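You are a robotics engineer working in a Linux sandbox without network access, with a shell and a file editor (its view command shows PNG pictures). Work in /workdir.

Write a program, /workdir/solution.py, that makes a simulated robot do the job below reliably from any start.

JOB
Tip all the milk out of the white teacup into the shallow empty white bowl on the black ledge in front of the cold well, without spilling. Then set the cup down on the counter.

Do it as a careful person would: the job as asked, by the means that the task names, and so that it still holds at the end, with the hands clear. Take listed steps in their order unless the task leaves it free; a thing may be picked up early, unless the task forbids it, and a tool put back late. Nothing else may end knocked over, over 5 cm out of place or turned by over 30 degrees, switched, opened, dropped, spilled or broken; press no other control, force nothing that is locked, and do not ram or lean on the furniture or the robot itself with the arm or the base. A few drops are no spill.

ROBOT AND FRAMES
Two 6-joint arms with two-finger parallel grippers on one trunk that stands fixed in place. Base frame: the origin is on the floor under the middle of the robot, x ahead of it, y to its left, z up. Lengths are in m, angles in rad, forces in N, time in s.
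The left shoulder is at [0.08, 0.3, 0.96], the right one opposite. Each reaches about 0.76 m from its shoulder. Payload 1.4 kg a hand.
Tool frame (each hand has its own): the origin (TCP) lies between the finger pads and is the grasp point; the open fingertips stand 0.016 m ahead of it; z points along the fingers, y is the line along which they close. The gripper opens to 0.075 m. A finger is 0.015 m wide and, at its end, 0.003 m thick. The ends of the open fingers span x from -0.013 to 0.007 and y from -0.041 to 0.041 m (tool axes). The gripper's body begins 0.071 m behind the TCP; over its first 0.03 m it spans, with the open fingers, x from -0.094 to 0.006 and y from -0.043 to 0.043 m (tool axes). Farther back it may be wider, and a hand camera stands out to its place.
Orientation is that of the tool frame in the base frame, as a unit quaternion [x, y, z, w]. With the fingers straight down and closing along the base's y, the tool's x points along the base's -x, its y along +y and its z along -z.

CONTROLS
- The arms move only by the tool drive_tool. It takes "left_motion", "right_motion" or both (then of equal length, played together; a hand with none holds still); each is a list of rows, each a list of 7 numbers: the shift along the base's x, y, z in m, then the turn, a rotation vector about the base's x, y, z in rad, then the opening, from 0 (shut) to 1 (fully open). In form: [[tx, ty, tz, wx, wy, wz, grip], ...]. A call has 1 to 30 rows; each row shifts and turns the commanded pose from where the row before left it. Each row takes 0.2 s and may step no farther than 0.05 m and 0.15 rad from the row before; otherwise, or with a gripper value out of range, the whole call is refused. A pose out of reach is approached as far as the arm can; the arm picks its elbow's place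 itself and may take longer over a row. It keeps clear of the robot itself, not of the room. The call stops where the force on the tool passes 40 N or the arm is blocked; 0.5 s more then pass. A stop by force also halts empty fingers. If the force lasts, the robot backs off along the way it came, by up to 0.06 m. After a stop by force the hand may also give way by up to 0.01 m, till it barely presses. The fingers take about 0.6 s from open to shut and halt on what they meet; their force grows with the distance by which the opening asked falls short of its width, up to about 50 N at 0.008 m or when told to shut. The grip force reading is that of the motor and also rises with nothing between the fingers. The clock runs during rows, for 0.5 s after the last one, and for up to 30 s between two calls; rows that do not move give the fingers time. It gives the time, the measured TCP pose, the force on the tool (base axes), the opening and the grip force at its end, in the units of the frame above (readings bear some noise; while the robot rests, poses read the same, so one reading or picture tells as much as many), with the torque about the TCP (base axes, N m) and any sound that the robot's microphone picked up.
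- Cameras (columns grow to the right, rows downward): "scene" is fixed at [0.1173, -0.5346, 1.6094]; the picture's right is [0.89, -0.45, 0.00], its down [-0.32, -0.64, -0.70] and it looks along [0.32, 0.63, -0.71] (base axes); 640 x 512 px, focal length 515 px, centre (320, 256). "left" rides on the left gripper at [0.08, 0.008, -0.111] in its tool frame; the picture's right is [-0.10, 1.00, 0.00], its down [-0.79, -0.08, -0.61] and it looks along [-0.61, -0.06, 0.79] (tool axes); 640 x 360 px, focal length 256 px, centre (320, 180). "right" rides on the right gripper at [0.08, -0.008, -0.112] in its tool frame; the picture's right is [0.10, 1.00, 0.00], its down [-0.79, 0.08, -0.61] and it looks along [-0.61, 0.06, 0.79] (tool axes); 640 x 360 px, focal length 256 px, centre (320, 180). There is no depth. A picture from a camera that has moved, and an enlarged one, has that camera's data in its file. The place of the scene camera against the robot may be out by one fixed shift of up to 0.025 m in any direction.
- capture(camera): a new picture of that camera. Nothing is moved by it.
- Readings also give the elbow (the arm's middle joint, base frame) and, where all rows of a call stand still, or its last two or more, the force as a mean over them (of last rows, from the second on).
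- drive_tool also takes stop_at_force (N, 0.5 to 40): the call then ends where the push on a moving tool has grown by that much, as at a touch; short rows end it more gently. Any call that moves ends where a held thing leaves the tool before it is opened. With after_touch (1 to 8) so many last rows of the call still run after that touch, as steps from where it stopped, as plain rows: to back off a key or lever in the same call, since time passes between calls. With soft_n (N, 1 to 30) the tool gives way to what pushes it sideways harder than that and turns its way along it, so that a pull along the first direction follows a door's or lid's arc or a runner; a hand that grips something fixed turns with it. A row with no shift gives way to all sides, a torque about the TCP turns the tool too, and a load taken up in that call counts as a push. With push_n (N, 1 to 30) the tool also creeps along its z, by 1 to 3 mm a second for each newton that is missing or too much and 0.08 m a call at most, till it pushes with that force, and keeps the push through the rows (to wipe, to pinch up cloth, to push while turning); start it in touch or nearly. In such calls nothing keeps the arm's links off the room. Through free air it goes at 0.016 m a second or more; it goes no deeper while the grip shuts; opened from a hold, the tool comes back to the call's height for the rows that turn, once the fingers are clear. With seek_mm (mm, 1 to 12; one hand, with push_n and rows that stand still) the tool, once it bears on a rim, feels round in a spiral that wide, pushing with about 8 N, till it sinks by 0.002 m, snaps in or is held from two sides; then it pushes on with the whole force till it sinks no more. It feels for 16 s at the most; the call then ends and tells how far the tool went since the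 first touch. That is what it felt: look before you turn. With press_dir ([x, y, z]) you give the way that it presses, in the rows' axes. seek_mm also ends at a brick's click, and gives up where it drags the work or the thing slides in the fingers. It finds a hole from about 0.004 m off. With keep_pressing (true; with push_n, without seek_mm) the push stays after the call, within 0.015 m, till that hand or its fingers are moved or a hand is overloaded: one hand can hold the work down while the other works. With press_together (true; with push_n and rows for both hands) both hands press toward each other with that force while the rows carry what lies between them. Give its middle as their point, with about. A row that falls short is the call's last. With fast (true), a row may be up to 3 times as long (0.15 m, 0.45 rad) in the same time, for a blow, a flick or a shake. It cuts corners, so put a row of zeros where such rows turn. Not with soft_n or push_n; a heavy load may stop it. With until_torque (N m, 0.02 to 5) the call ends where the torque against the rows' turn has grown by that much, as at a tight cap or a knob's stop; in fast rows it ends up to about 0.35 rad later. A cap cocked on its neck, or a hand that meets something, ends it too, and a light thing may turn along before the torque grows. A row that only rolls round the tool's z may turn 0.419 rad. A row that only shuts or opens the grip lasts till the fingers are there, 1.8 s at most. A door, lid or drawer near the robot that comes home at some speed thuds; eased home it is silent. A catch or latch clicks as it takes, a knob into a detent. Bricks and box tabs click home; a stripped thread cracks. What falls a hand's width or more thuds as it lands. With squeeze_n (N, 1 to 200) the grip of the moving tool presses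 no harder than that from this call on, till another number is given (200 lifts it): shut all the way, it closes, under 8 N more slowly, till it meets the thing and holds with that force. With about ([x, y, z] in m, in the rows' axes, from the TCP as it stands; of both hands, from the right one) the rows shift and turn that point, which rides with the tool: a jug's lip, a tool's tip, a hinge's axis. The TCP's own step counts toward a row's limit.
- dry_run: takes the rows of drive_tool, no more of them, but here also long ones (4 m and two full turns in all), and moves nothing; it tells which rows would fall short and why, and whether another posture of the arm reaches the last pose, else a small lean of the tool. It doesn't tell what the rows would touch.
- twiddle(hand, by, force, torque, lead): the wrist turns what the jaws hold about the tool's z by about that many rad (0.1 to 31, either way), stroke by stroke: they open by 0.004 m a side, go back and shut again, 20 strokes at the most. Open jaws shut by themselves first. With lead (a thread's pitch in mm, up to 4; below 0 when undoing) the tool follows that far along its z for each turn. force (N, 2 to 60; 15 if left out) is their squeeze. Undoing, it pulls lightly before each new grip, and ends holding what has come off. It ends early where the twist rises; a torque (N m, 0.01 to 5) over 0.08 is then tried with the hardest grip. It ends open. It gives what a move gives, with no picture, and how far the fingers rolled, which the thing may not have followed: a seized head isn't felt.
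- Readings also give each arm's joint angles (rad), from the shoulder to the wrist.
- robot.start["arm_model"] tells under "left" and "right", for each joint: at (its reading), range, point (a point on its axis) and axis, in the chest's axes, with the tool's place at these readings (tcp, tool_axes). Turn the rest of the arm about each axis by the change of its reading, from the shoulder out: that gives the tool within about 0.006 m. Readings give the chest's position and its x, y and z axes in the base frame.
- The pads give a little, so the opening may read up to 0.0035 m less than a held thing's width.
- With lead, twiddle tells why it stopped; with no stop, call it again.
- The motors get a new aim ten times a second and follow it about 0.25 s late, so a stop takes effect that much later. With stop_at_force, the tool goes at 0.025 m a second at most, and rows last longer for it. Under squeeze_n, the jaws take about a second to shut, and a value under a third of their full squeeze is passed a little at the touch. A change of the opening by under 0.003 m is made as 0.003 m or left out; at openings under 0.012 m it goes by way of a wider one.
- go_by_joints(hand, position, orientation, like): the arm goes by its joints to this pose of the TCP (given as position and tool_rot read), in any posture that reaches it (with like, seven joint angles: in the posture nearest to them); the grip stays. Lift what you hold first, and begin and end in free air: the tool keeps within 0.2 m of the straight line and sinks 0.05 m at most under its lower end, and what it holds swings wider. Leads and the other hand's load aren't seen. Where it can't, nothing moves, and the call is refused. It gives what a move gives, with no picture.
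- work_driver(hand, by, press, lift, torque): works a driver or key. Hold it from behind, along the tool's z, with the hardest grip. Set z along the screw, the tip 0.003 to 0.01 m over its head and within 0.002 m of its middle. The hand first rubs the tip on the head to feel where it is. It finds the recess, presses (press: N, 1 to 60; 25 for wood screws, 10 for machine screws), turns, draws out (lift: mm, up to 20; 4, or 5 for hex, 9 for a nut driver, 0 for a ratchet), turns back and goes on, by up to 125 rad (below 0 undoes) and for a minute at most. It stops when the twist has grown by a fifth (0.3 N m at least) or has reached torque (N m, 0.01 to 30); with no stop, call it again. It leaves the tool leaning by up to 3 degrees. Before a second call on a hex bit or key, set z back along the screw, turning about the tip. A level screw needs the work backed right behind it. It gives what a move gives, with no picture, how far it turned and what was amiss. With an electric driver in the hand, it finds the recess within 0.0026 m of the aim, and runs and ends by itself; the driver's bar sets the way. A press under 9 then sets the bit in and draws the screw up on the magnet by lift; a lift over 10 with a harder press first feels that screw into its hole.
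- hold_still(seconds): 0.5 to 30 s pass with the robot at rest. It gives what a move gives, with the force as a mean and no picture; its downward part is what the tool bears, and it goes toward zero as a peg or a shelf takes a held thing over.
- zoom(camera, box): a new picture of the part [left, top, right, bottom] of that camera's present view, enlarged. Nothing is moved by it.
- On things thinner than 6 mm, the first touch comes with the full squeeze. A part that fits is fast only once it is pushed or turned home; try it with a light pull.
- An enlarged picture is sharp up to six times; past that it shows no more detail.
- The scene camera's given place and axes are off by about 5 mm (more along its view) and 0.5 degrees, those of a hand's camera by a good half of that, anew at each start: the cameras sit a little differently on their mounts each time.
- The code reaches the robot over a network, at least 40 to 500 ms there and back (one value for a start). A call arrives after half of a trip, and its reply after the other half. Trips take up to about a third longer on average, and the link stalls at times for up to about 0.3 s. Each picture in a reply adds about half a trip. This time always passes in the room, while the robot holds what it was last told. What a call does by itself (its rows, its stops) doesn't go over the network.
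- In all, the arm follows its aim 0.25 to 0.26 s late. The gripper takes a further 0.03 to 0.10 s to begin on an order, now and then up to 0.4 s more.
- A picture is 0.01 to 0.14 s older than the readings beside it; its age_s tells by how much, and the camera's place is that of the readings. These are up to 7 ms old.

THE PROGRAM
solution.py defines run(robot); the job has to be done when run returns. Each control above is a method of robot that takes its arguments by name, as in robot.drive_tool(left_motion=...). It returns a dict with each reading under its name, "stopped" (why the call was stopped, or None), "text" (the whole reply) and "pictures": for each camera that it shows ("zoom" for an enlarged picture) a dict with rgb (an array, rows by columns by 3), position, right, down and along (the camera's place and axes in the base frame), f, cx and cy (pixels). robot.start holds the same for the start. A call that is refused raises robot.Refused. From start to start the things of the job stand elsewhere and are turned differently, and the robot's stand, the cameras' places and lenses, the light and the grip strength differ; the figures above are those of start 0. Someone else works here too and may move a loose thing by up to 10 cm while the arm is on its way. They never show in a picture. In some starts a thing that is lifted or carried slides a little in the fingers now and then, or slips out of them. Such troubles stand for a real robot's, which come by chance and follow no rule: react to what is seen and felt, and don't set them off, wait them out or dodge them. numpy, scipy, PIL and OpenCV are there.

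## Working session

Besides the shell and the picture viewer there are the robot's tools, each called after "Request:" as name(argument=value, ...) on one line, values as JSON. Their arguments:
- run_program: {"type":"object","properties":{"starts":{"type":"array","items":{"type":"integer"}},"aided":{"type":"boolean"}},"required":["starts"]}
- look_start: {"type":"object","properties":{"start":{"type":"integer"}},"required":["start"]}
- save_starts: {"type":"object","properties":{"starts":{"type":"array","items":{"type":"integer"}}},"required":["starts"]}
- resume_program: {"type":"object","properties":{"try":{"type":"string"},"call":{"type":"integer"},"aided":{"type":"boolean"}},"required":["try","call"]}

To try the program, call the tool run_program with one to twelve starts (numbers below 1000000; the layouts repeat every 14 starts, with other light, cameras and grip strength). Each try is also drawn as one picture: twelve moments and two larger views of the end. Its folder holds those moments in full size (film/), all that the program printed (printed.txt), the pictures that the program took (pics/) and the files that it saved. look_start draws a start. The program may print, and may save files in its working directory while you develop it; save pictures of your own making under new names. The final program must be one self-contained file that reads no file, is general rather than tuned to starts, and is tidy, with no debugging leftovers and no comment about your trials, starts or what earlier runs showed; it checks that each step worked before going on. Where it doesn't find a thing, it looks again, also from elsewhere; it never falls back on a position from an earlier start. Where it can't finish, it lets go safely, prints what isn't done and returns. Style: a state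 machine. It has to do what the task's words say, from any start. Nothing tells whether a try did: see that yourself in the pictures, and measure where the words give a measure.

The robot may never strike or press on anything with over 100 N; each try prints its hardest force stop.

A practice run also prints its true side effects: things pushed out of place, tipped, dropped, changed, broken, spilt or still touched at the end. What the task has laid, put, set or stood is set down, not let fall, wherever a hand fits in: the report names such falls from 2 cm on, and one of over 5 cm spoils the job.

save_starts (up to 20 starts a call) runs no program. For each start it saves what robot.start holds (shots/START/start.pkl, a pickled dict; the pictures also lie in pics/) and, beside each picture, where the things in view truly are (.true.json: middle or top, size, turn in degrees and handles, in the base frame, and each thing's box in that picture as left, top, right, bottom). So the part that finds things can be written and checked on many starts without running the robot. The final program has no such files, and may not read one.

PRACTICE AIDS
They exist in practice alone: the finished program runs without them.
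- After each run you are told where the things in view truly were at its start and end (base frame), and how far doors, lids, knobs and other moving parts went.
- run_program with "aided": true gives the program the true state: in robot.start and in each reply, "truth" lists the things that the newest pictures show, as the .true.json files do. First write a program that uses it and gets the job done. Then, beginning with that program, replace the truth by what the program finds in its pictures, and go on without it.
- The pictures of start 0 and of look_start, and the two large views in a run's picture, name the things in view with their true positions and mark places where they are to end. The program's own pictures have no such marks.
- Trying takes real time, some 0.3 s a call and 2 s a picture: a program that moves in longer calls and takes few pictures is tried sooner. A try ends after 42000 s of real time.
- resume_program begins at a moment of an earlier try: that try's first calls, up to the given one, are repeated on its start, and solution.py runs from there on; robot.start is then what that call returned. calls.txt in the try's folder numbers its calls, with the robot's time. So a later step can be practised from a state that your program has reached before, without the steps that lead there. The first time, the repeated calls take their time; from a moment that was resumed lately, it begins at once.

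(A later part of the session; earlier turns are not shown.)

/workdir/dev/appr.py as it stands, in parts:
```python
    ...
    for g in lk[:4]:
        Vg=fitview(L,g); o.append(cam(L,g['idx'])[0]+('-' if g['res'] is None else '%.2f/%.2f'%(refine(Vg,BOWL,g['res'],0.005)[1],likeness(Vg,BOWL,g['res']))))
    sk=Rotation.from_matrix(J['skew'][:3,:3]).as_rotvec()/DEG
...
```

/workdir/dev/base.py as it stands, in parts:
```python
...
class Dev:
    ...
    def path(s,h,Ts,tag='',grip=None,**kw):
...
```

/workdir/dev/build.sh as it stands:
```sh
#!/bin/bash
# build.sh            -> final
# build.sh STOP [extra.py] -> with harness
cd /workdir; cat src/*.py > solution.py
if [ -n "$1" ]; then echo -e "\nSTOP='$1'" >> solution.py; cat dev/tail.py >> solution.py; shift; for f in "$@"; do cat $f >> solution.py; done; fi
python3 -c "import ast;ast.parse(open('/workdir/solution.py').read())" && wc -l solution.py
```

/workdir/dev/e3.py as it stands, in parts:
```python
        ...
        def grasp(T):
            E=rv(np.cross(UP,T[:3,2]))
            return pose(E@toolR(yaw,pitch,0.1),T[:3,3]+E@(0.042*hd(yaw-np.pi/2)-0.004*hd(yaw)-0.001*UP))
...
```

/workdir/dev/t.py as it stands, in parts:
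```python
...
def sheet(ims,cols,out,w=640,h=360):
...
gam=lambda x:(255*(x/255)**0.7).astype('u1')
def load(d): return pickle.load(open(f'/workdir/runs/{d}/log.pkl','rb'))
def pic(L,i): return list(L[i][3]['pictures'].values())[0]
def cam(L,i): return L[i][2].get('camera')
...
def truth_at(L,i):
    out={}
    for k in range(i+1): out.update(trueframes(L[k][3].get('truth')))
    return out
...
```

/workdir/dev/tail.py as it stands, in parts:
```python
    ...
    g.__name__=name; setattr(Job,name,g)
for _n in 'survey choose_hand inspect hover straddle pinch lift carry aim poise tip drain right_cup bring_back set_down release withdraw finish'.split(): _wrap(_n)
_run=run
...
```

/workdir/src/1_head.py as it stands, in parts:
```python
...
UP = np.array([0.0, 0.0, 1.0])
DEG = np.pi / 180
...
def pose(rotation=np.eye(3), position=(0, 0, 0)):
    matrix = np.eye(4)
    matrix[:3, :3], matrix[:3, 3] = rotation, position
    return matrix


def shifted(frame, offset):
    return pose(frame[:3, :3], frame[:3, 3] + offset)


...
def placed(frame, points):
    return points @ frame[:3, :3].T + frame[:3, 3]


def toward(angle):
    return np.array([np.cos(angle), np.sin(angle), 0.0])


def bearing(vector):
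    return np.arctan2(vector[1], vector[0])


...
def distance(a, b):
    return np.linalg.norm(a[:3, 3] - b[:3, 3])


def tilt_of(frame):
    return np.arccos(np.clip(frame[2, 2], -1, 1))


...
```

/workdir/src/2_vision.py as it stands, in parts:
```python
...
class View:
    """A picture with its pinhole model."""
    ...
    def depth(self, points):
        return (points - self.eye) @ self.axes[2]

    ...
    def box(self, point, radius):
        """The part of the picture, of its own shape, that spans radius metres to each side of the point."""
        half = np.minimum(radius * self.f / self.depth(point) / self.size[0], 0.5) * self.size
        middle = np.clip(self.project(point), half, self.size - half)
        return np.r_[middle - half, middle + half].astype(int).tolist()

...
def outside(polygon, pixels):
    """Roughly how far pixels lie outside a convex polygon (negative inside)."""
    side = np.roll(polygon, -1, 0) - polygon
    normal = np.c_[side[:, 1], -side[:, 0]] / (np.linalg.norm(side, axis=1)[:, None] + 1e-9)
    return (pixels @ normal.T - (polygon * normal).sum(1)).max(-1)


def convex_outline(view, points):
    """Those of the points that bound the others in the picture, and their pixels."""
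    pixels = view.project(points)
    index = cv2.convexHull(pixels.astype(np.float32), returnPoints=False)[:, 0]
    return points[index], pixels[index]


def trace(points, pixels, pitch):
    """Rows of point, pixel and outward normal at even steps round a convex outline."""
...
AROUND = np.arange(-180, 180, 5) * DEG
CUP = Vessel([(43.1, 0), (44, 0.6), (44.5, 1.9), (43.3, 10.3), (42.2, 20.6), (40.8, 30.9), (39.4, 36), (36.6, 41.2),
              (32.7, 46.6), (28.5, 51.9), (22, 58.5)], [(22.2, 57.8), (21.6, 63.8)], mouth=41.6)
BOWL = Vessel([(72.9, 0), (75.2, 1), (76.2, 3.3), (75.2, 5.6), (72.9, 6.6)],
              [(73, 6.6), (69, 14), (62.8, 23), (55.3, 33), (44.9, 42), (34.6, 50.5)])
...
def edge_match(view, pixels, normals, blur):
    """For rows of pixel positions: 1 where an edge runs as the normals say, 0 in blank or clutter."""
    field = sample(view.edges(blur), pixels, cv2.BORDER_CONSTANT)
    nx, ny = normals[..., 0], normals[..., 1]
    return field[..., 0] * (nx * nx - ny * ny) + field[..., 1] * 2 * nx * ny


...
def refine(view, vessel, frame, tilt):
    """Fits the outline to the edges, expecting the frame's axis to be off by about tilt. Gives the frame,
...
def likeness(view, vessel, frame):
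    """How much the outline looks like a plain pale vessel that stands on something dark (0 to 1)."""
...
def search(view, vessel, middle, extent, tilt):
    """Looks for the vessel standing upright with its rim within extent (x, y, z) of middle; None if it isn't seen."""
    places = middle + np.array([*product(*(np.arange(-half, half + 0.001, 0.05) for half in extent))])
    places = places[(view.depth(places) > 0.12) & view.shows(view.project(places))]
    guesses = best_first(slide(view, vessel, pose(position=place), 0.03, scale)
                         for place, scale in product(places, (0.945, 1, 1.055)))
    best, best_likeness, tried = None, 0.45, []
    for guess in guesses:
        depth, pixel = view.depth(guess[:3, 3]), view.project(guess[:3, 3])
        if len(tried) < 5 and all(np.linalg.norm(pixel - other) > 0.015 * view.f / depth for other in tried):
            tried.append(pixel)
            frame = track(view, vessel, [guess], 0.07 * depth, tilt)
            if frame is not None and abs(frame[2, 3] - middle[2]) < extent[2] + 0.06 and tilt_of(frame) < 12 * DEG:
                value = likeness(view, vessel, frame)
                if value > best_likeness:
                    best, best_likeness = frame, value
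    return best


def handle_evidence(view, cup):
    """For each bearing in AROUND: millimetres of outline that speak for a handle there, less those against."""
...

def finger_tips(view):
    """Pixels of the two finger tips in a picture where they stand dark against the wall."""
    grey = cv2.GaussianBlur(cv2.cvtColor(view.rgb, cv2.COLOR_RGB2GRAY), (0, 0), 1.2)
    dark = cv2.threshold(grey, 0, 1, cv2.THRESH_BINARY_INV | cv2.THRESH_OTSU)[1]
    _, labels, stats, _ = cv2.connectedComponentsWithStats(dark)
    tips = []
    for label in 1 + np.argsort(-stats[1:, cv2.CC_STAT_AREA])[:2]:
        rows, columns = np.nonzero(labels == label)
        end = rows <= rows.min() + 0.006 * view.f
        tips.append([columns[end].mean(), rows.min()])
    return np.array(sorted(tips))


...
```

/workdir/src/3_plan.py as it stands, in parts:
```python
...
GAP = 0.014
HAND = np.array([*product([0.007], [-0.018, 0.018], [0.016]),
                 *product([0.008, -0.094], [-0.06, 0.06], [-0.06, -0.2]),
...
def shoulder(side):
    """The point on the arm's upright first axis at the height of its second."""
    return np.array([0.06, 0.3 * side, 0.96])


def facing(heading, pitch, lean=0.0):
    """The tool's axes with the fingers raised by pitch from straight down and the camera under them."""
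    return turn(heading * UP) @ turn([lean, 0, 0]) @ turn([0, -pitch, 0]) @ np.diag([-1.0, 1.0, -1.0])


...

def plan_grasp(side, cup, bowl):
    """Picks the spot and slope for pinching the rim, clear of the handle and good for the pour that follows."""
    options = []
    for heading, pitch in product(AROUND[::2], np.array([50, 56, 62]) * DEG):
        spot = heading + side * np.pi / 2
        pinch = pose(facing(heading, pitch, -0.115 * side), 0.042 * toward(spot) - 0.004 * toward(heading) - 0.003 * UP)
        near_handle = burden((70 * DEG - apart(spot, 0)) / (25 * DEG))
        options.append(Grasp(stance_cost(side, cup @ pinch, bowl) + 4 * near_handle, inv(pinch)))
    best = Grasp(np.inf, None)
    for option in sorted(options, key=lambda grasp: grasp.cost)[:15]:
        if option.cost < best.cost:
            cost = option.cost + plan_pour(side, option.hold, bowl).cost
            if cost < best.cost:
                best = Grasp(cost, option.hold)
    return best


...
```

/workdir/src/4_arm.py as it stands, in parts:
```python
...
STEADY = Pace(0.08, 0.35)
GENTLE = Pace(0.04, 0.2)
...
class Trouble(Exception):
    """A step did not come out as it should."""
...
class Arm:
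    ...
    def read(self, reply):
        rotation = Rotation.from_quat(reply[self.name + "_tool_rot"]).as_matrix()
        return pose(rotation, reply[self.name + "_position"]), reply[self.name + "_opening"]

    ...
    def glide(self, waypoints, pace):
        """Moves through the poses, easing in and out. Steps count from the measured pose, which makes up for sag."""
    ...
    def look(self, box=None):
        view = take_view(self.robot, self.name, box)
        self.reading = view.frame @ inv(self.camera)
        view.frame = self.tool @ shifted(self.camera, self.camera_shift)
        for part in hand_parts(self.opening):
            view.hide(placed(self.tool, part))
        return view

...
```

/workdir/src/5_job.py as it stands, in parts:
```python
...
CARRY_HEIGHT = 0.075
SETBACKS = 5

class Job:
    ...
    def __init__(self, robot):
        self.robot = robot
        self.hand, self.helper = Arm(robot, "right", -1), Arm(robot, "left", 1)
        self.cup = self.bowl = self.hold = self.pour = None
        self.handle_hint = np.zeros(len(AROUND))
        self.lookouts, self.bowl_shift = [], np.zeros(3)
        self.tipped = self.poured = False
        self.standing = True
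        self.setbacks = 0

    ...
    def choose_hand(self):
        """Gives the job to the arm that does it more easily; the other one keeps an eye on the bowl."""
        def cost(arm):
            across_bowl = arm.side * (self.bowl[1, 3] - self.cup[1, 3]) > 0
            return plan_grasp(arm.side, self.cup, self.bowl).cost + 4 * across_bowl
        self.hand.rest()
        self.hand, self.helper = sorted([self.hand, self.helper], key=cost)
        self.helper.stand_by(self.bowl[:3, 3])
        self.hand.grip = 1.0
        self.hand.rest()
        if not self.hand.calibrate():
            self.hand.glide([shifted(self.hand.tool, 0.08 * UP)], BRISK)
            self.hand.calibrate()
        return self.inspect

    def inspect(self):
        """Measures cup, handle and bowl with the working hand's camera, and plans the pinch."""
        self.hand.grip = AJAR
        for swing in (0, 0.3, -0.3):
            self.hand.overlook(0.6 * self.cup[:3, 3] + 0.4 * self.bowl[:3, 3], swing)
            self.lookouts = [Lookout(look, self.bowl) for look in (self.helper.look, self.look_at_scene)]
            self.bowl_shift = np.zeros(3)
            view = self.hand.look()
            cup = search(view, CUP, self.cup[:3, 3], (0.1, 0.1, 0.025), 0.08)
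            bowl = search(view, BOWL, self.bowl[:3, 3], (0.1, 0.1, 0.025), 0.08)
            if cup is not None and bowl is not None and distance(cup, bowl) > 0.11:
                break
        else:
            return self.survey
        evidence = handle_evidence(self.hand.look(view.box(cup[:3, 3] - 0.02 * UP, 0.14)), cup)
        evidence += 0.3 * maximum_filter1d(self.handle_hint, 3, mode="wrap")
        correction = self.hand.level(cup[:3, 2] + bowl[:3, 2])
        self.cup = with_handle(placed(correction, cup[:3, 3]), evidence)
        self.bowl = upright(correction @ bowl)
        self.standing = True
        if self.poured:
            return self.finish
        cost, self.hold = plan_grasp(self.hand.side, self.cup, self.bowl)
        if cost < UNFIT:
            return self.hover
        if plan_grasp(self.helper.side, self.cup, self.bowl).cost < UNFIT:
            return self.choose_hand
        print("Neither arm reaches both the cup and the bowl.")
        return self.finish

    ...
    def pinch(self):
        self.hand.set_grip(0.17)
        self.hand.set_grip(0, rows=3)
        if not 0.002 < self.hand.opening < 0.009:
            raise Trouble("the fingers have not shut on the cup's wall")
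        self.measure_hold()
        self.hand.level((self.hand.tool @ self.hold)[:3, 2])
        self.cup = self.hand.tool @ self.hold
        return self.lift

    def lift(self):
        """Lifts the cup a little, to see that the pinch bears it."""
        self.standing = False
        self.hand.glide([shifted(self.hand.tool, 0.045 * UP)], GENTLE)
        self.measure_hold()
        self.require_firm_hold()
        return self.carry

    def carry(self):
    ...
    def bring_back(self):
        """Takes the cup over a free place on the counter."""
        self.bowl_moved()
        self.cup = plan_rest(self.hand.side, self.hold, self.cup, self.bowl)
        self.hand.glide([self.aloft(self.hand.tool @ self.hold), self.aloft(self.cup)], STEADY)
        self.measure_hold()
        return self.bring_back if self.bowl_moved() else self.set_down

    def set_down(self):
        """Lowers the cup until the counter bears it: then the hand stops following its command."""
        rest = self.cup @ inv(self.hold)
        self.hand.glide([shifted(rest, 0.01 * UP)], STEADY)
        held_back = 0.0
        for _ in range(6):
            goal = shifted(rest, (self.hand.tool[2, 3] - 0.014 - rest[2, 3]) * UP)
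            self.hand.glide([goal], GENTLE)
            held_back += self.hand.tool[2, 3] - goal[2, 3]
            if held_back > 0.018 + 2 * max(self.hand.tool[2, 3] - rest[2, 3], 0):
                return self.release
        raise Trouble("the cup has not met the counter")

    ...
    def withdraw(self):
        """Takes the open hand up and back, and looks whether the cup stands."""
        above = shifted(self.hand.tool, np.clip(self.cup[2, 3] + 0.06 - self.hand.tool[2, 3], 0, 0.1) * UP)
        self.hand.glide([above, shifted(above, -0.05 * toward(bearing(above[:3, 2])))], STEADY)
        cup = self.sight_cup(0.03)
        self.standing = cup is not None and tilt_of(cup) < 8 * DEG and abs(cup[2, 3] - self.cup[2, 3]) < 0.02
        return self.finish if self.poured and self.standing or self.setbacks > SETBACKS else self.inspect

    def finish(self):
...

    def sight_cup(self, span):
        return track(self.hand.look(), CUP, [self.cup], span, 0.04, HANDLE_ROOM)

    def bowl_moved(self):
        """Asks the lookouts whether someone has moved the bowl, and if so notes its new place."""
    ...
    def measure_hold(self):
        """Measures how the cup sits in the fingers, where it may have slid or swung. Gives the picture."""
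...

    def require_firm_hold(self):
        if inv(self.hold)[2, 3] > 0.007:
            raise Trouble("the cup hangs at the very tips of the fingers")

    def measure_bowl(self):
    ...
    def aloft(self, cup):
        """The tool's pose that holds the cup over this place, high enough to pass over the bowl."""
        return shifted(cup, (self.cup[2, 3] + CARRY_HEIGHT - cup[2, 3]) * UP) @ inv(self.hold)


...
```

View /tmp/s.png

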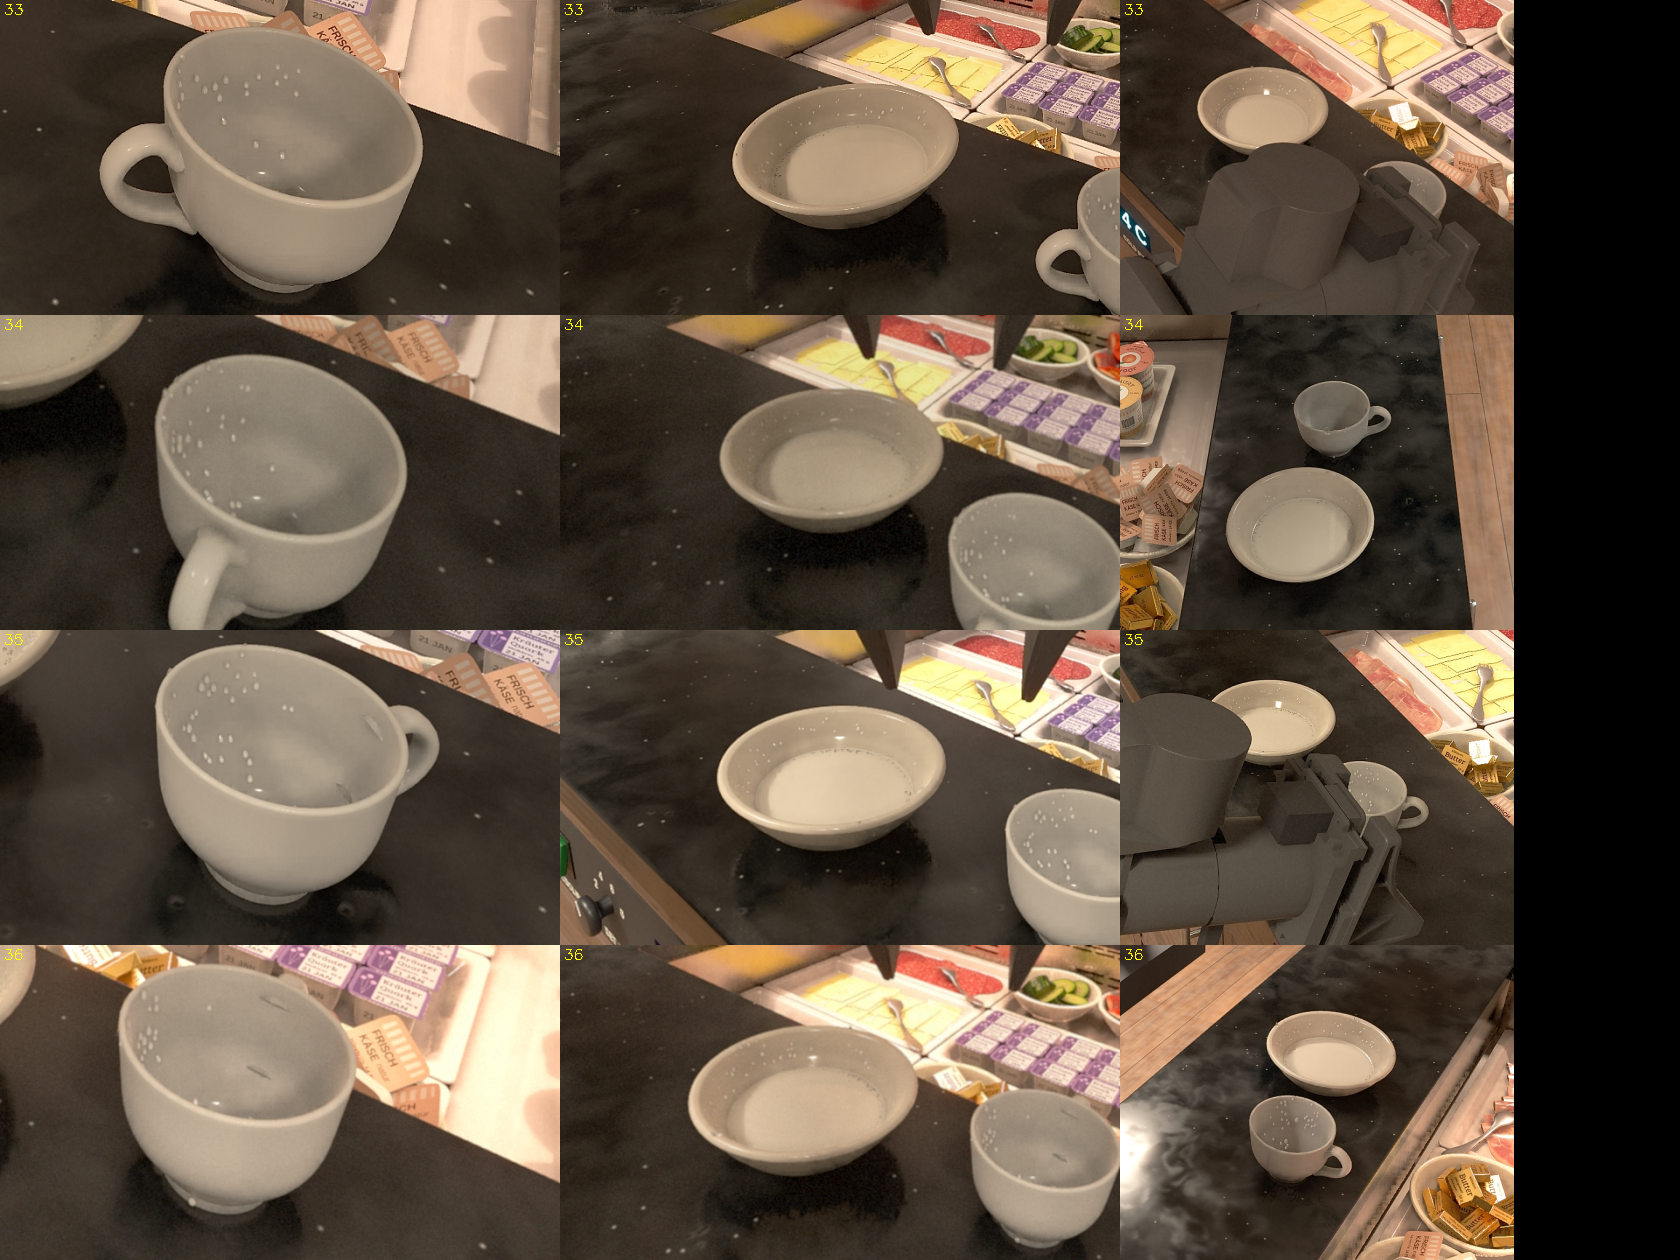

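```bash
cd /workdir/dev && cat > milk.py <<'EOF'
from t import *
ims=[]
circle=np.array([toward(a) for a in AROUND])
def scores(V,cup):
    _,mouth=convex_outline(V,placed(cup,CUP.mouth)); per_mm=V.f/V.depth(cup[:3,3])/1000; out=[]
    for dep in DEP:
        r=np.interp(dep,[0,10.3,20.6,30.9,36,41.2],[44.5,43.3,42.2,40.8,39.4,36.6])-3.0
        pts,px=convex_outline(V,placed(cup,(r*circle-dep*UP)/1000)); _,px,n=np.split(trace(pts,px,per_mm),[3,5],axis=1)
        ok=outside(mouth,px)<-3*per_mm
        out.append(edge_match(V,px[ok][None],n[ok],0.7*per_mm).mean() if ok.sum()>10 else 0)
    return np.array(out)
DEP=np.arange(8,41,0.5)
for d in sys.argv[1:]:
    d=os.path.basename(d); L,F,S=load(d)
    for f in F:
        if f['ves']=='cup' and f['kind']=='search' and f['res'] is not None and f['state']=='inspect' and L[f['idx']+1][1]=='zoom':
            V=View(pic(L,f['idx']+1)); V.frame=f['frame']; cup=refine(V,CUP,f['res'],0.02)[0]; s=scores(V,cup); k=s.argmax()
            print(d[9:],DEP[k],'%.2f/%.2f'%(s[k],s[abs(DEP-DEP[k])>3].max()),end=' | ')
            ims.append((gam(V.rgb)[::-1,::-1][50:290,180:460],d[9:]+' %.1f'%DEP[k]))
sheet(ims[:24],6,'/tmp/s.png',280,240)
EOF
python3 milk.py ../runs/009* ../runs/010* ../runs/011*
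```

```text
22 24.5 0.49/0.34 | 23 25.0 0.52/0.24 | 24 24.5 0.53/0.29 | 25 25.0 0.57/0.29 | 26 25.0 0.53/0.30 | 27 24.5 0.53/0.32 | 28 25.0 0.52/0.33 | 29 24.5 0.47/0.34 | 30 25.0 0.47/0.23 | 31 14.0 0.06/0.04 | 31 25.0 0.52/0.26 | 32 25.0 0.49/0.19 | 38 24.5 0.54/0.32 | 38 24.5 0.58/0.33 | 38 25.0 0.55/0.27 | 33 24.5 0.52/0.26 | 34 25.0 0.52/0.25 | 35 25.0 0.54/0.31 | 36 24.5 0.55/0.37 | 37 24.5 0.59/0.29 | 39 24.5 0.57/0.28 | 40 25.0 0.52/0.29 | 41 25.0 0.47/0.30 | 
```

View /tmp/s.png

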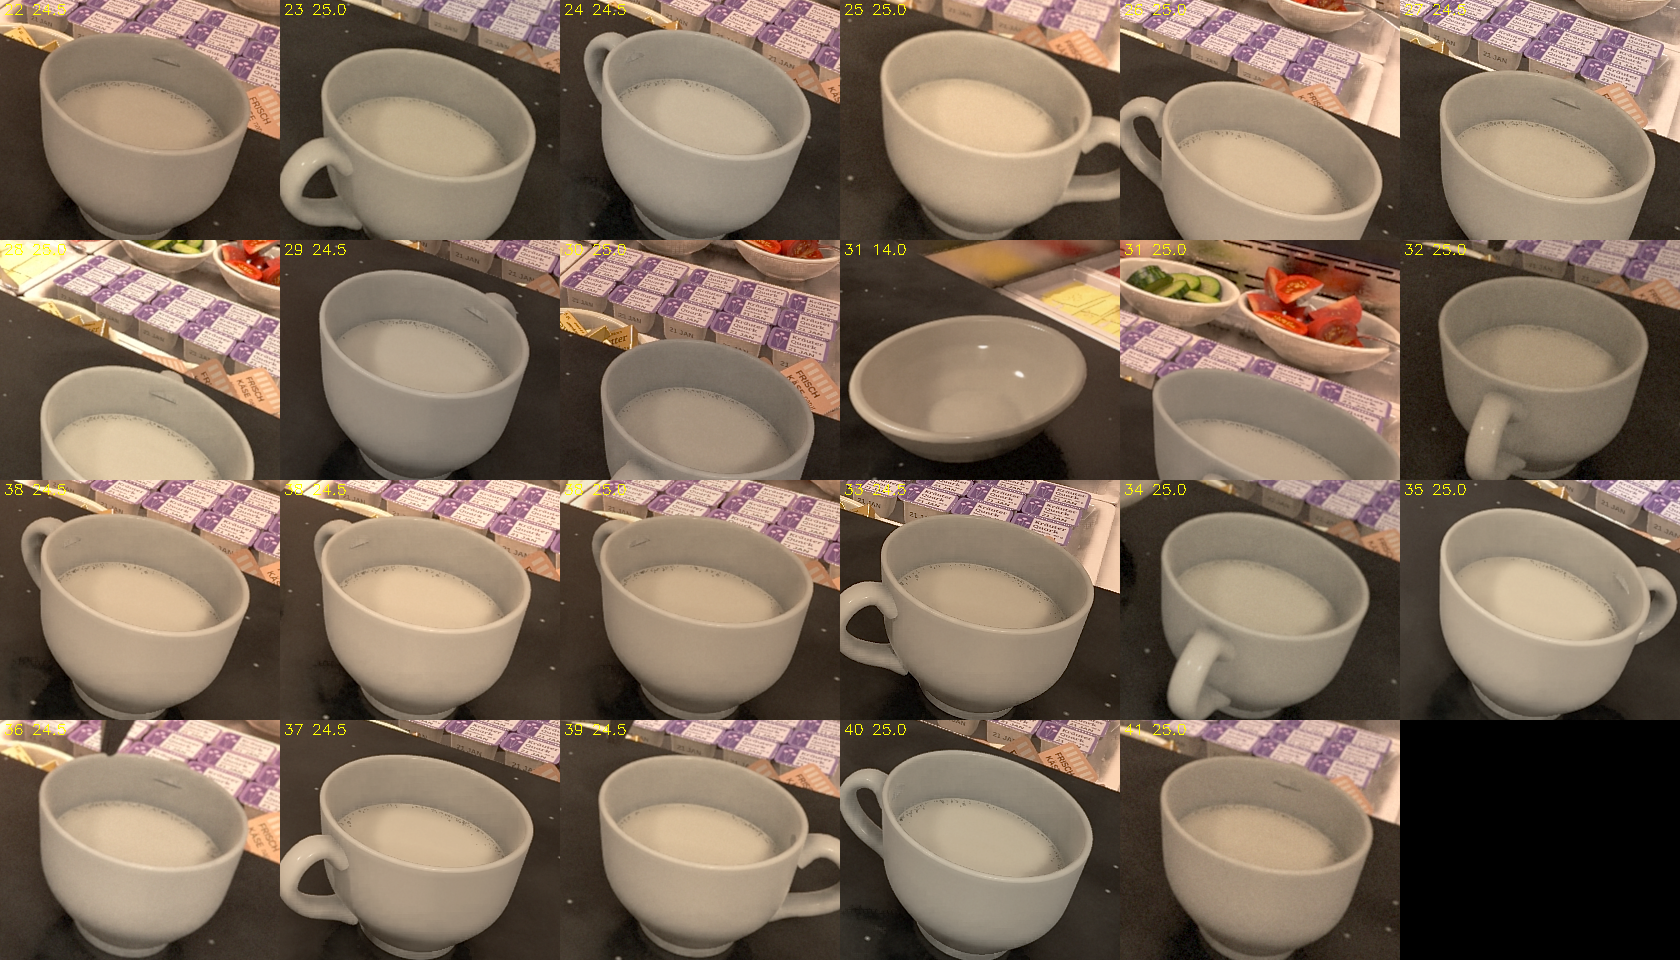

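```bash
cd /workdir && python3 - <<'EOF'
import sys; sys.path.append('dev'); from sub import sub
sub('src/2_vision.py',('''def finger_tips''','''def milk_line(view, cup):
    """How far under the rim the milk meets the cup's wall; None if no such line is seen."""
    _, mouth = convex_outline(view, placed(cup, CUP.mouth))
    per_mm = view.f / view.depth(cup[:3, 3]) / 1000
    best, best_score = None, 0.36
    for depth in np.arange(0.01, 0.038, 0.0005):
        ring = CUP.mouth * np.interp(depth, [0, 0.021, 0.031, 0.038], [1, 0.94, 0.91, 0.85]) - depth * UP
        _, pixels, normals = np.split(trace(*convex_outline(view, placed(cup, ring)), per_mm), [3, 5], axis=1)
        seen = outside(mouth, pixels) < -3 * per_mm
        score = np.sum(edge_match(view, pixels[None], normals, 0.7 * per_mm) * seen) / max(seen.sum(), 40)
        if score > best_score:
            best, best_score = depth, score
    return best


def finger_tips'''))
EOF
cd dev; cat > a.py <<'EOF'
from t import *
import inspect as _i
src=open('/workdir/src/2_vision.py').read(); a=src.index('def milk_line'); b=src.index('def finger_tips')
exec(src[a:b].replace('None, 0.36','0, -1').replace('return best','return "%.1f/%.2f"%(best*1e3,best_score)'))
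I=lambda v: np.rint(v).astype(int)
for d in sorted(glob.glob('../runs/01[01]*')):
    d=os.path.basename(d); L,F,S=load(d); o=[]
    for f in F:
        if f['ves']=='cup' and f['kind']=='search' and f['res'] is not None and f['state']=='inspect' and L[f['idx']+1][1]=='zoom':
            V=View(pic(L,f['idx']+1)); V.frame=f['frame']; o=[milk_line(V,f['res']),milk_line(V,refine(V,CUP,f['res'],0.02)[0])]
    z=[i for i in range(len(L)) if L[i][0]=='finish' and L[i][1]=='zoom']
    if z:
        V=View(pic(L,z[0]-1)); c=search(V,CUP,S[-1][3]['cup'][:3,3],(0.1,0.1,0.025),0.08); b=search(V,BOWL,S[-1][3]['bowl'][:3,3],(0.1,0.1,0.025),0.08); Z=View(pic(L,z[0]))
        o+=['empty',c is not None and (milk_line(Z,c),milk_line(Z,refine(Z,CUP,c,0.02)[0]),round(float(likeness(V,CUP,c)),2)),b is not None and round(float(likeness(V,BOWL,b)),2)]
    for n,i,t,s in S:
        if n in('tip','drain'):
            tf=truth_at(L,i); o+=[n,I(((np.array(tf['centre'])-tf['bowl'][:3,3])-(placed(s['tool']@s['hold'],np.array([0.013,0,-0.032]))-s['bowl'][:3,3]))*1e3)]
    print(d[9:],*o)
EOF
python3 a.py
```

```text
32 25.5/0.45 25.0/0.47 empty ('33.0/0.02', '33.0/0.02', 0.72) 0.94 tip [-19 -23  -3] drain [-15   2 -24]
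38 24.0/0.56 24.5/0.55 empty ('37.5/0.02', '37.5/0.02', 0.75) 0.85 tip [ 1 -2  0] drain [5 6 1]
33 24.5/0.53 24.5/0.53 empty ('37.5/0.03', '37.0/0.02', 0.7) 0.91 tip [ 3 -3 -1] drain [0 1 2]
34 25.5/0.51 25.0/0.51 empty ('28.0/0.02', '32.5/0.02', 0.78) 0.85 tip [ 2 -4  3] drain [ 2 -2  4]
35 25.0/0.54 24.5/0.55 empty ('11.5/0.06', '11.0/0.06', 0.82) 0.94 tip [ 8  8 -1] drain [ 0 -2 -1]
36 24.0/0.56 24.5/0.56 empty ('12.0/0.05', '12.0/0.04', 0.69) 0.88 tip [-5  1 -1] drain [-2 -5  1]
37 25.0/0.60 24.5/0.60
39 25.5/0.55 24.5/0.58 empty ('32.5/0.06', '32.5/0.06', 0.79) 0.96 tip [  1 -12   3] drain [ 0 -2 -1]
40 25.0/0.52 24.5/0.53 empty ('37.0/0.02', '37.0/0.02', 0.83) 0.94 tip [-1 -2 -1] drain [-1  1  1]
41 25.0/0.44 24.5/0.47 empty ('12.5/0.04', '12.0/0.04', 0.7) 0.85 tip [ 1 -1 -2] drain [-1 -3  1]
```

```bash
cd /workdir && python3 - <<'EOF'
import sys; sys.path.append('dev'); from sub import sub
sub('src/2_vision.py',("None, 0.36","None, 0.22"))
sub('src/3_plan.py',
('''def plan_grasp(side, cup, bowl):
    """Picks the spot and slope for pinching the rim, clear of the handle and good for the pour that follows."""
''','''def plan_grasp(side, cup, bowl, freeboard):
    """Picks the spot and slope for pinching the rim: as deep as the fingers stay dry, clear of the handle
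    and good for the pour that follows."""
'''),
('''        pinch = pose(facing(heading, pitch, -0.115 * side), 0.042 * toward(spot) - 0.004 * toward(heading) - 0.003 * UP)
''','''        axes = facing(heading, pitch, -0.115 * side)
        depth = min(freeboard, 0.027) - 0.0035 + (FINGER_CORNER @ axes[2])
        pinch = pose(axes, 0.042 * toward(spot) - 0.004 * toward(heading) - depth * UP)
'''),
("HAND = np.array(","FINGER_CORNER = np.array([0.007, 0, 0.016])\nHAND = np.array("))
sub('src/5_job.py',
("SETBACKS = 5","SETBACKS = 7"),
('''        self.handle_hint = np.zeros(len(AROUND))
''','''        self.handle_hint = np.zeros(len(AROUND))
        self.freeboard = 0.02
'''),
("plan_grasp(arm.side, self.cup, self.bowl).cost","self.grasp(arm).cost"),
("plan_grasp(self.hand.side, self.cup, self.bowl)","self.grasp(self.hand)"),
("plan_grasp(self.helper.side, self.cup, self.bowl)","self.grasp(self.helper)"),
('''        """Measures cup, handle and bowl with the working hand's camera, and plans the pinch."""''',
 '''        """Measures cup, handle, milk and bowl with the working hand's camera, and sees what is left to do."""'''),
('''        evidence = handle_evidence(self.hand.look(view.box(cup[:3, 3] - 0.02 * UP, 0.14)), cup)
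        evidence += 0.3 * maximum_filter1d(self.handle_hint, 3, mode="wrap")
''','''        close_up = self.hand.look(view.box(cup[:3, 3] - 0.02 * UP, 0.14))
        cup = refine(close_up, CUP, cup, 0.03)[0]
        milk = milk_line(close_up, cup)
        evidence = handle_evidence(close_up, cup) + 0.3 * maximum_filter1d(self.handle_hint, 3, mode="wrap")
'''),
('''        if self.poured:
            return self.finish
''','''        if milk is not None:
            self.freeboard, self.poured = milk, False
        return self.finish if self.poured or self.setbacks > SETBACKS else self.plan

    def plan(self):
'''),
('''        """Lifts the cup a little, to see that the pinch bears it."""
        self.standing = False
        self.hand.glide([shifted(self.hand.tool, 0.045 * UP)], GENTLE)
        self.measure_hold()
        self.require_firm_hold()
        return self.carry
''','''        """Lifts the cup, seeing that the pinch bears it."""
        self.standing = False
        for height in (0.045, CARRY_HEIGHT):
            self.hand.glide([shifted(self.cup, height * UP) @ inv(self.hold)], GENTLE)
            self.measure_hold()
            self.require_firm_hold(0.004)
        return self.carry
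'''),
('''        self.cup = self.hand.tool @ self.hold
''','''        self.cup, self.first_hold = self.hand.tool @ self.hold, self.hold
'''),
("self.hold = self.pour = None","self.hold = self.first_hold = self.pour = None"),
('''        self.require_firm_hold()
        return self.poise''','''        self.require_firm_hold(0.008)
        return self.poise'''),
('''    def require_firm_hold(self):
        if inv(self.hold)[2, 3] > 0.007:
            raise Trouble("the cup hangs at the very tips of the fingers")
''','''    def require_firm_hold(self, allowance):
        if inv(self.hold)[2, 3] - inv(self.first_hold)[2, 3] > allowance:
            raise Trouble("the cup has slid toward the tips of the fingers")
'''),
('''        self.hand.glide([self.aloft(self.hand.tool @ self.hold), self.aloft(self.cup)], STEADY)
        self.measure_hold()
        return self.bring_back if self.bowl_moved() else self.set_down
''','''        way = [self.aloft(self.hand.tool @ self.hold), self.aloft(self.cup)]
        if distance(*way) < 0.03:
            return self.set_down
        self.hand.glide(way, STEADY)
        self.measure_hold()
        return self.bring_back
'''),
('''        """Lowers the cup until the counter bears it: then the hand stops following its command."""
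        rest = self.cup @ inv(self.hold)
''','''        """Lowers the cup until the counter bears it: then the hand stops sinking and springs a little outward."""
        outward = toward(bearing(self.cup[:3, 3] - shoulder(self.hand.side)))
        rest = shifted(self.cup @ inv(self.hold), -0.008 * outward)
'''),
('''        """Takes the open hand up and back, and looks whether the cup stands."""
''','''        """Takes the open hand up and back."""
'''),
("self.cup[2, 3] + 0.06 - self.hand.tool","self.cup[2, 3] + 0.07 - self.hand.tool"),
('''        cup = self.sight_cup(0.03)
        self.standing = cup is not None and tilt_of(cup) < 8 * DEG and abs(cup[2, 3] - self.cup[2, 3]) < 0.02
        return self.finish if self.poured and self.standing or self.setbacks > SETBACKS else self.inspect
''','''        return self.inspect
'''),
('''    def sight_cup(self''','''    def grasp(self, arm):
        return plan_grasp(arm.side, self.cup, self.bowl, self.freeboard)

    def sight_cup(self'''))
sub('dev/tail.py',("inspect hover","inspect plan hover"))
sub('dev/summ.py',("z=[i for i in range(len(L)) if L[i][0]=='finish' and L[i][1]=='zoom']","z=[i for i in range(len(L)) if L[i][0]=='inspect' and L[i][1]=='zoom' and cam(L,i)==h][-1:]+[i for i in range(len(L)) if L[i][0]=='inspect' and L[i][1]=='zoom' and cam(L,i)!=h][-2:]"))
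EOF
dev/build.sh none
```

```text
1059 solution.py
```

Request:
run_program(starts=[37,42,43,44,45,46], aided=true)

```text
start 37: the program ran to its end; ended at 94 s after 62 calls; force stops 0; side effects: none; picture: runs/012_start37/film.png
truly, at the start (base frame, m): teacup middle [0.459, -0.131, 0.931], turned 149.0 degrees; spare bowl middle [0.434, 0.056, 0.924], turned 107.0 degrees; fridge thermostat middle [0.349, -0.304, 0.79], turned to -25.0 degrees (shut -75.0, open 75.0); cooling switch middle [0.369, 0.301, 0.792], turned to 10.0 degrees (shut -10.0, open 10.0); fridge switch middle [0.358, -0.219, 0.792], turned to 10.0 degrees (shut -10.0, open 10.0); cold well thermostat middle [0.36, 0.216, 0.79], turned to -25.0 degrees (shut -75.0, open 75.0); canopy light switch middle [0.371, 0.376, 0.792], turned to 10.0 degrees (shut -10.0, open 10.0); serving fork middle [0.711, 0.175, 0.783], turned -108.0 degrees
truly, at the end (base frame, m): teacup middle [0.461, -0.132, 0.931], turned 149.0 degrees; spare bowl middle [0.434, 0.056, 0.924], turned 107.0 degrees; fridge thermostat middle [0.349, -0.304, 0.79], turned to -25.0 degrees (shut -75.0, open 75.0); fridge switch middle [0.358, -0.219, 0.792], turned to 10.0 degrees (shut -10.0, open 10.0); side plate middle [0.508, 0.698, 0.94], turned -96.0 degrees
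truly, parts that move: fridge thermostat turns from -75 (shut) to 75 (open) degrees: -25 at the start, -25 to -25 on the way, -25 at the end; cooling switch turns from -10 (shut) to 10 (open) degrees: 10 at the start, 10 to 10 on the way, 10 at the end; fridge switch turns from -10 (shut) to 10 (open) degrees: 10 at the start, 10 to 10 on the way, 10 at the end; cold well thermostat turns from -75 (shut) to 75 (open) degrees: -25 at the start, -25 to -25 on the way, -25 at the end; canopy light switch turns from -10 (shut) to 10 (open) degrees: 10 at the start, 10 to 10 on the way, 10 at the end
Done: the milk is in the bowl, the cup is set down.
surv0 choo1 insp7 plan14 hove14 stra20 pinc24 lift27 carr31 aim33 pois35 tip37 drai39 righ42 brin43 brin46 set_47 rele51 with52 insp53 fini60

start 42: the program ran to its end; ended at 88 s after 60 calls; force stops 0; side effects: none; picture: runs/012_start42/film.png
truly, at the start (base frame, m): teacup middle [0.522, -0.066, 0.937], turned 11.0 degrees; spare bowl middle [0.482, 0.103, 0.931], turned 119.0 degrees; cold well thermostat middle [0.355, 0.309, 0.796], turned to -25.0 degrees (shut -75.0, open 75.0); cooling switch middle [0.36, 0.394, 0.799], turned to 10.0 degrees (shut -10.0, open 10.0); fridge thermostat middle [0.37, -0.211, 0.796], turned to -25.0 degrees (shut -75.0, open 75.0); canopy light switch middle [0.358, 0.469, 0.799], turned to 10.0 degrees (shut -10.0, open 10.0); fridge switch middle [0.375, -0.126, 0.799], turned to 10.0 degrees (shut -10.0, open 10.0); butter portion middle [0.726, 0.173, 0.819], turned 111.0 degrees
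truly, at the end (base frame, m): teacup middle [0.522, -0.065, 0.937], turned 9.0 degrees; spare bowl middle [0.482, 0.103, 0.931], turned 119.0 degrees; cold well thermostat middle [0.355, 0.309, 0.796], turned to -25.0 degrees (shut -75.0, open 75.0); cooling switch middle [0.36, 0.394, 0.799], turned to 10.0 degrees (shut -10.0, open 10.0); canopy light switch middle [0.358, 0.469, 0.799], turned to 10.0 degrees (shut -10.0, open 10.0)
truly, parts that move: cold well thermostat turns from -75 (shut) to 75 (open) degrees: -25 at the start, -25 to -25 on the way, -25 at the end; cooling switch turns from -10 (shut) to 10 (open) degrees: 10 at the start, 10 to 10 on the way, 10 at the end; fridge thermostat turns from -75 (shut) to 75 (open) degrees: -25 at the start, -25 to -25 on the way, -25 at the end; canopy light switch turns from -10 (shut) to 10 (open) degrees: 10 at the start, 10 to 10 on the way, 10 at the end; fridge switch turns from -10 (shut) to 10 (open) degrees: 10 at the start, 10 to 10 on the way, 10 at the end
Done: the milk is in the bowl, the cup is set down.
surv0 choo1 insp7 plan14 hove14 stra20 pinc22 lift25 carr29 aim31 pois33 tip35 drai37 righ40 brin41 brin44 set_45 rele49 with50 insp51 fini58

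start 43: the program ran to its end; ended at 95 s after 60 calls; force stops 0; side effects: none; picture: runs/012_start43/film.png
truly, at the start (base frame, m): teacup middle [0.581, -0.033, 0.923], turned -15.0 degrees; spare bowl middle [0.533, 0.131, 0.917], turned 19.0 degrees; fridge thermostat middle [0.461, -0.215, 0.782], turned to -25.0 degrees (shut -75.0, open 75.0); cold well thermostat middle [0.426, 0.304, 0.782], turned to -25.0 degrees (shut -75.0, open 75.0); fridge switch middle [0.463, -0.13, 0.784], turned to 10.0 degrees (shut -10.0, open 10.0); canopy light switch middle [0.422, 0.464, 0.784], turned to 10.0 degrees (shut -10.0, open 10.0)
truly, at the end (base frame, m): teacup middle [0.582, -0.034, 0.923], turned -17.0 degrees; spare bowl middle [0.533, 0.131, 0.917], turned 19.0 degrees; cold well thermostat middle [0.426, 0.304, 0.782], turned to -25.0 degrees (shut -75.0, open 75.0); cooling switch middle [0.427, 0.389, 0.784], turned to 10.0 degrees (shut -10.0, open 10.0); fridge thermostat middle [0.461, -0.215, 0.782], turned to -25.0 degrees (shut -75.0, open 75.0); canopy light switch middle [0.422, 0.464, 0.784], turned to 10.0 degrees (shut -10.0, open 10.0); fridge switch middle [0.463, -0.13, 0.784], turned to 10.0 degrees (shut -10.0, open 10.0)
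truly, parts that move: fridge thermostat turns from -75 (shut) to 75 (open) degrees: -25 at the start, -25 to -25 on the way, -25 at the end; cold well thermostat turns from -75 (shut) to 75 (open) degrees: -25 at the start, -25 to -25 on the way, -25 at the end; fridge switch turns from -10 (shut) to 10 (open) degrees: 10 at the start, 10 to 10 on the way, 10 at the end; canopy light switch turns from -10 (shut) to 10 (open) degrees: 10 at the start, 10 to 10 on the way, 10 at the end; cooling switch turns from -10 (shut) to 10 (open) degrees: 10 at the start, 10 to 10 on the way, 10 at the end
Done: the milk is in the bowl, the cup is set down.
surv0 choo1 insp7 plan14 hove14 stra20 pinc22 lift25 carr29 aim31 pois33 tip35 drai37 righ40 brin41 brin44 set_45 rele49 with50 insp51 fini58

start 44: the program ran to its end; ended at 91 s after 66 calls; force stops 0; side effects: none; picture: runs/012_start44/film.png
truly, at the start (base frame, m): teacup middle [0.573, -0.124, 0.929], turned 164.0 degrees; spare bowl middle [0.548, 0.049, 0.923], turned -127.0 degrees; fridge thermostat middle [0.395, -0.297, 0.788], turned to -25.0 degrees (shut -75.0, open 75.0); cooling switch middle [0.41, 0.308, 0.79], turned to 10.0 degrees (shut -10.0, open 10.0); cold well thermostat middle [0.401, 0.223, 0.788], turned to -25.0 degrees (shut -75.0, open 75.0)
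truly, at the end (base frame, m): teacup middle [0.573, -0.121, 0.929], turned 165.0 degrees; spare bowl middle [0.548, 0.049, 0.923], turned -127.0 degrees; fridge thermostat middle [0.395, -0.297, 0.788], turned to -25.0 degrees (shut -75.0, open 75.0); fridge switch middle [0.403, -0.212, 0.79], turned to 10.0 degrees (shut -10.0, open 10.0)
truly, parts that move: fridge thermostat turns from -75 (shut) to 75 (open) degrees: -25 at the start, -25 to -25 on the way, -25 at the end; cooling switch turns from -10 (shut) to 10 (open) degrees: 10 at the start, 10 to 10 on the way, 10 at the end; cold well thermostat turns from -75 (shut) to 75 (open) degrees: -25 at the start, -25 to -25 on the way, -25 at the end; fridge switch turns from -10 (shut) to 10 (open) degrees: 10 at the start, 10 to 10 on the way, 10 at the end; canopy light switch turns from -10 (shut) to 10 (open) degrees: 10 at the start, 10 to 10 on the way, 10 at the end
Done: the milk is in the bowl, the cup is set down.
surv0 choo1 insp7 plan14 hove14 stra20 stra24 pinc28 lift31 carr35 aim37 pois39 tip41 drai43 righ46 brin47 brin50 set_51 rele55 with56 insp57 fini64

start 45: the program ran to its end; ended at 96 s after 60 calls; force stops 0; side effects: none; picture: runs/012_start45/film.png
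truly, at the start (base frame, m): teacup middle [0.597, -0.128, 0.932], turned 168.0 degrees; spare bowl middle [0.577, 0.079, 0.926], turned -165.0 degrees; cold well thermostat middle [0.463, 0.251, 0.792], turned to -25.0 degrees (shut -75.0, open 75.0); cooling switch middle [0.48, 0.335, 0.794], turned to 10.0 degrees (shut -10.0, open 10.0); fridge thermostat middle [0.407, -0.266, 0.792], turned to -25.0 degrees (shut -75.0, open 75.0); canopy light switch middle [0.488, 0.409, 0.794], turned to 10.0 degrees (shut -10.0, open 10.0)
truly, at the end (base frame, m): teacup middle [0.596, -0.131, 0.932], turned 166.0 degrees; spare bowl middle [0.577, 0.079, 0.926], turned -165.0 degrees; cooling switch middle [0.48, 0.335, 0.794], turned to 10.0 degrees (shut -10.0, open 10.0); cold well thermostat middle [0.463, 0.251, 0.792], turned to -25.0 degrees (shut -75.0, open 75.0); fridge thermostat middle [0.407, -0.266, 0.792], turned to -25.0 degrees (shut -75.0, open 75.0); canopy light switch middle [0.488, 0.409, 0.794], turned to 10.0 degrees (shut -10.0, open 10.0); fridge switch middle [0.424, -0.182, 0.794], turned to 10.0 degrees (shut -10.0, open 10.0)
truly, parts that move: cold well thermostat turns from -75 (shut) to 75 (open) degrees: -25 at the start, -25 to -25 on the way, -25 at the end; cooling switch turns from -10 (shut) to 10 (open) degrees: 10 at the start, 10 to 10 on the way, 10 at the end; fridge thermostat turns from -75 (shut) to 75 (open) degrees: -25 at the start, -25 to -25 on the way, -25 at the end; canopy light switch turns from -10 (shut) to 10 (open) degrees: 10 at the start, 10 to 10 on the way, 10 at the end; fridge switch turns from -10 (shut) to 10 (open) degrees: 10 at the start, 10 to 10 on the way, 10 at the end
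  ! 34 poise ['right hand out of reach, approached as far as the arm can: row 7 (row 7: the arm is stretched; short by 0.003 m and 0.0 rad)']
  ! 41 right_cup ['right hand out of reach, approached as far as the arm can: row 12 (row 12: the arm is stretched; short by 0.003 m and 0.052 rad)']
Done: the milk is in the bowl, the cup is set down.
surv0 choo1 insp7 plan14 hove14 stra20 pinc22 lift25 carr29 aim31 pois33 tip35 drai37 righ40 brin41 brin44 set_45 rele49 with50 insp51 fini58

start 46: the program ran to its end; ended at 96 s after 60 calls; force stops 0; side effects: none; picture: runs/012_start46/film.png
truly, at the start (base frame, m): teacup middle [0.511, -0.155, 0.931], turned 179.0 degrees; spare bowl middle [0.496, -0.004, 0.925], turned -110.0 degrees; fridge thermostat middle [0.387, -0.307, 0.79], turned to -25.0 degrees (shut -75.0, open 75.0); cooling switch middle [0.405, 0.297, 0.793], turned to 10.0 degrees (shut -10.0, open 10.0); fridge switch middle [0.395, -0.223, 0.793], turned to 10.0 degrees (shut -10.0, open 10.0); canopy light switch middle [0.406, 0.372, 0.793], turned to 10.0 degrees (shut -10.0, open 10.0); cold well thermostat middle [0.396, 0.212, 0.79], turned to -25.0 degrees (shut -75.0, open 75.0); foil lid middle [0.725, -0.169, 0.828], its own corners [[0.697, -0.173, 0.829], [0.734, -0.198, 0.836], [0.754, -0.166, 0.826], [0.717, -0.143, 0.82]], 100% lying open
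truly, at the end (base frame, m): teacup middle [0.489, -0.248, 0.931], turned -170.0 degrees; spare bowl middle [0.496, -0.004, 0.925], turned -110.0 degrees; cooling switch middle [0.405, 0.297, 0.793], turned to 10.0 degrees (shut -10.0, open 10.0); fridge thermostat middle [0.387, -0.307, 0.79], turned to -25.0 degrees (shut -75.0, open 75.0); canopy light switch middle [0.406, 0.372, 0.793], turned to 10.0 degrees (shut -10.0, open 10.0); fridge switch middle [0.395, -0.223, 0.793], turned to 10.0 degrees (shut -10.0, open 10.0); cold well thermostat middle [0.396, 0.212, 0.79], turned to -25.0 degrees (shut -75.0, open 75.0); foil lid middle [0.725, -0.169, 0.828], its own corners [[0.697, -0.173, 0.829], [0.734, -0.198, 0.836], [0.754, -0.166, 0.826], [0.717, -0.143, 0.82]], 100% lying open
truly, parts that move: fridge thermostat turns from -75 (shut) to 75 (open) degrees: -25 at the start, -25 to -25 on the way, -25 at the end; cooling switch turns from -10 (shut) to 10 (open) degrees: 10 at the start, 10 to 10 on the way, 10 at the end; fridge switch turns from -10 (shut) to 10 (open) degrees: 10 at the start, 10 to 10 on the way, 10 at the end; canopy light switch turns from -10 (shut) to 10 (open) degrees: 10 at the start, 10 to 10 on the way, 10 at the end; cold well thermostat turns from -75 (shut) to 75 (open) degrees: -25 at the start, -25 to -25 on the way, -25 at the end
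Done: the milk is in the bowl, the cup is set down.
surv0 choo1 insp7 plan14 hove14 stra20 pinc22 lift25 carr29 aim31 pois33 tip35 drai37 righ40 brin41 brin44 set_45 rele49 with50 insp51 fini58
```

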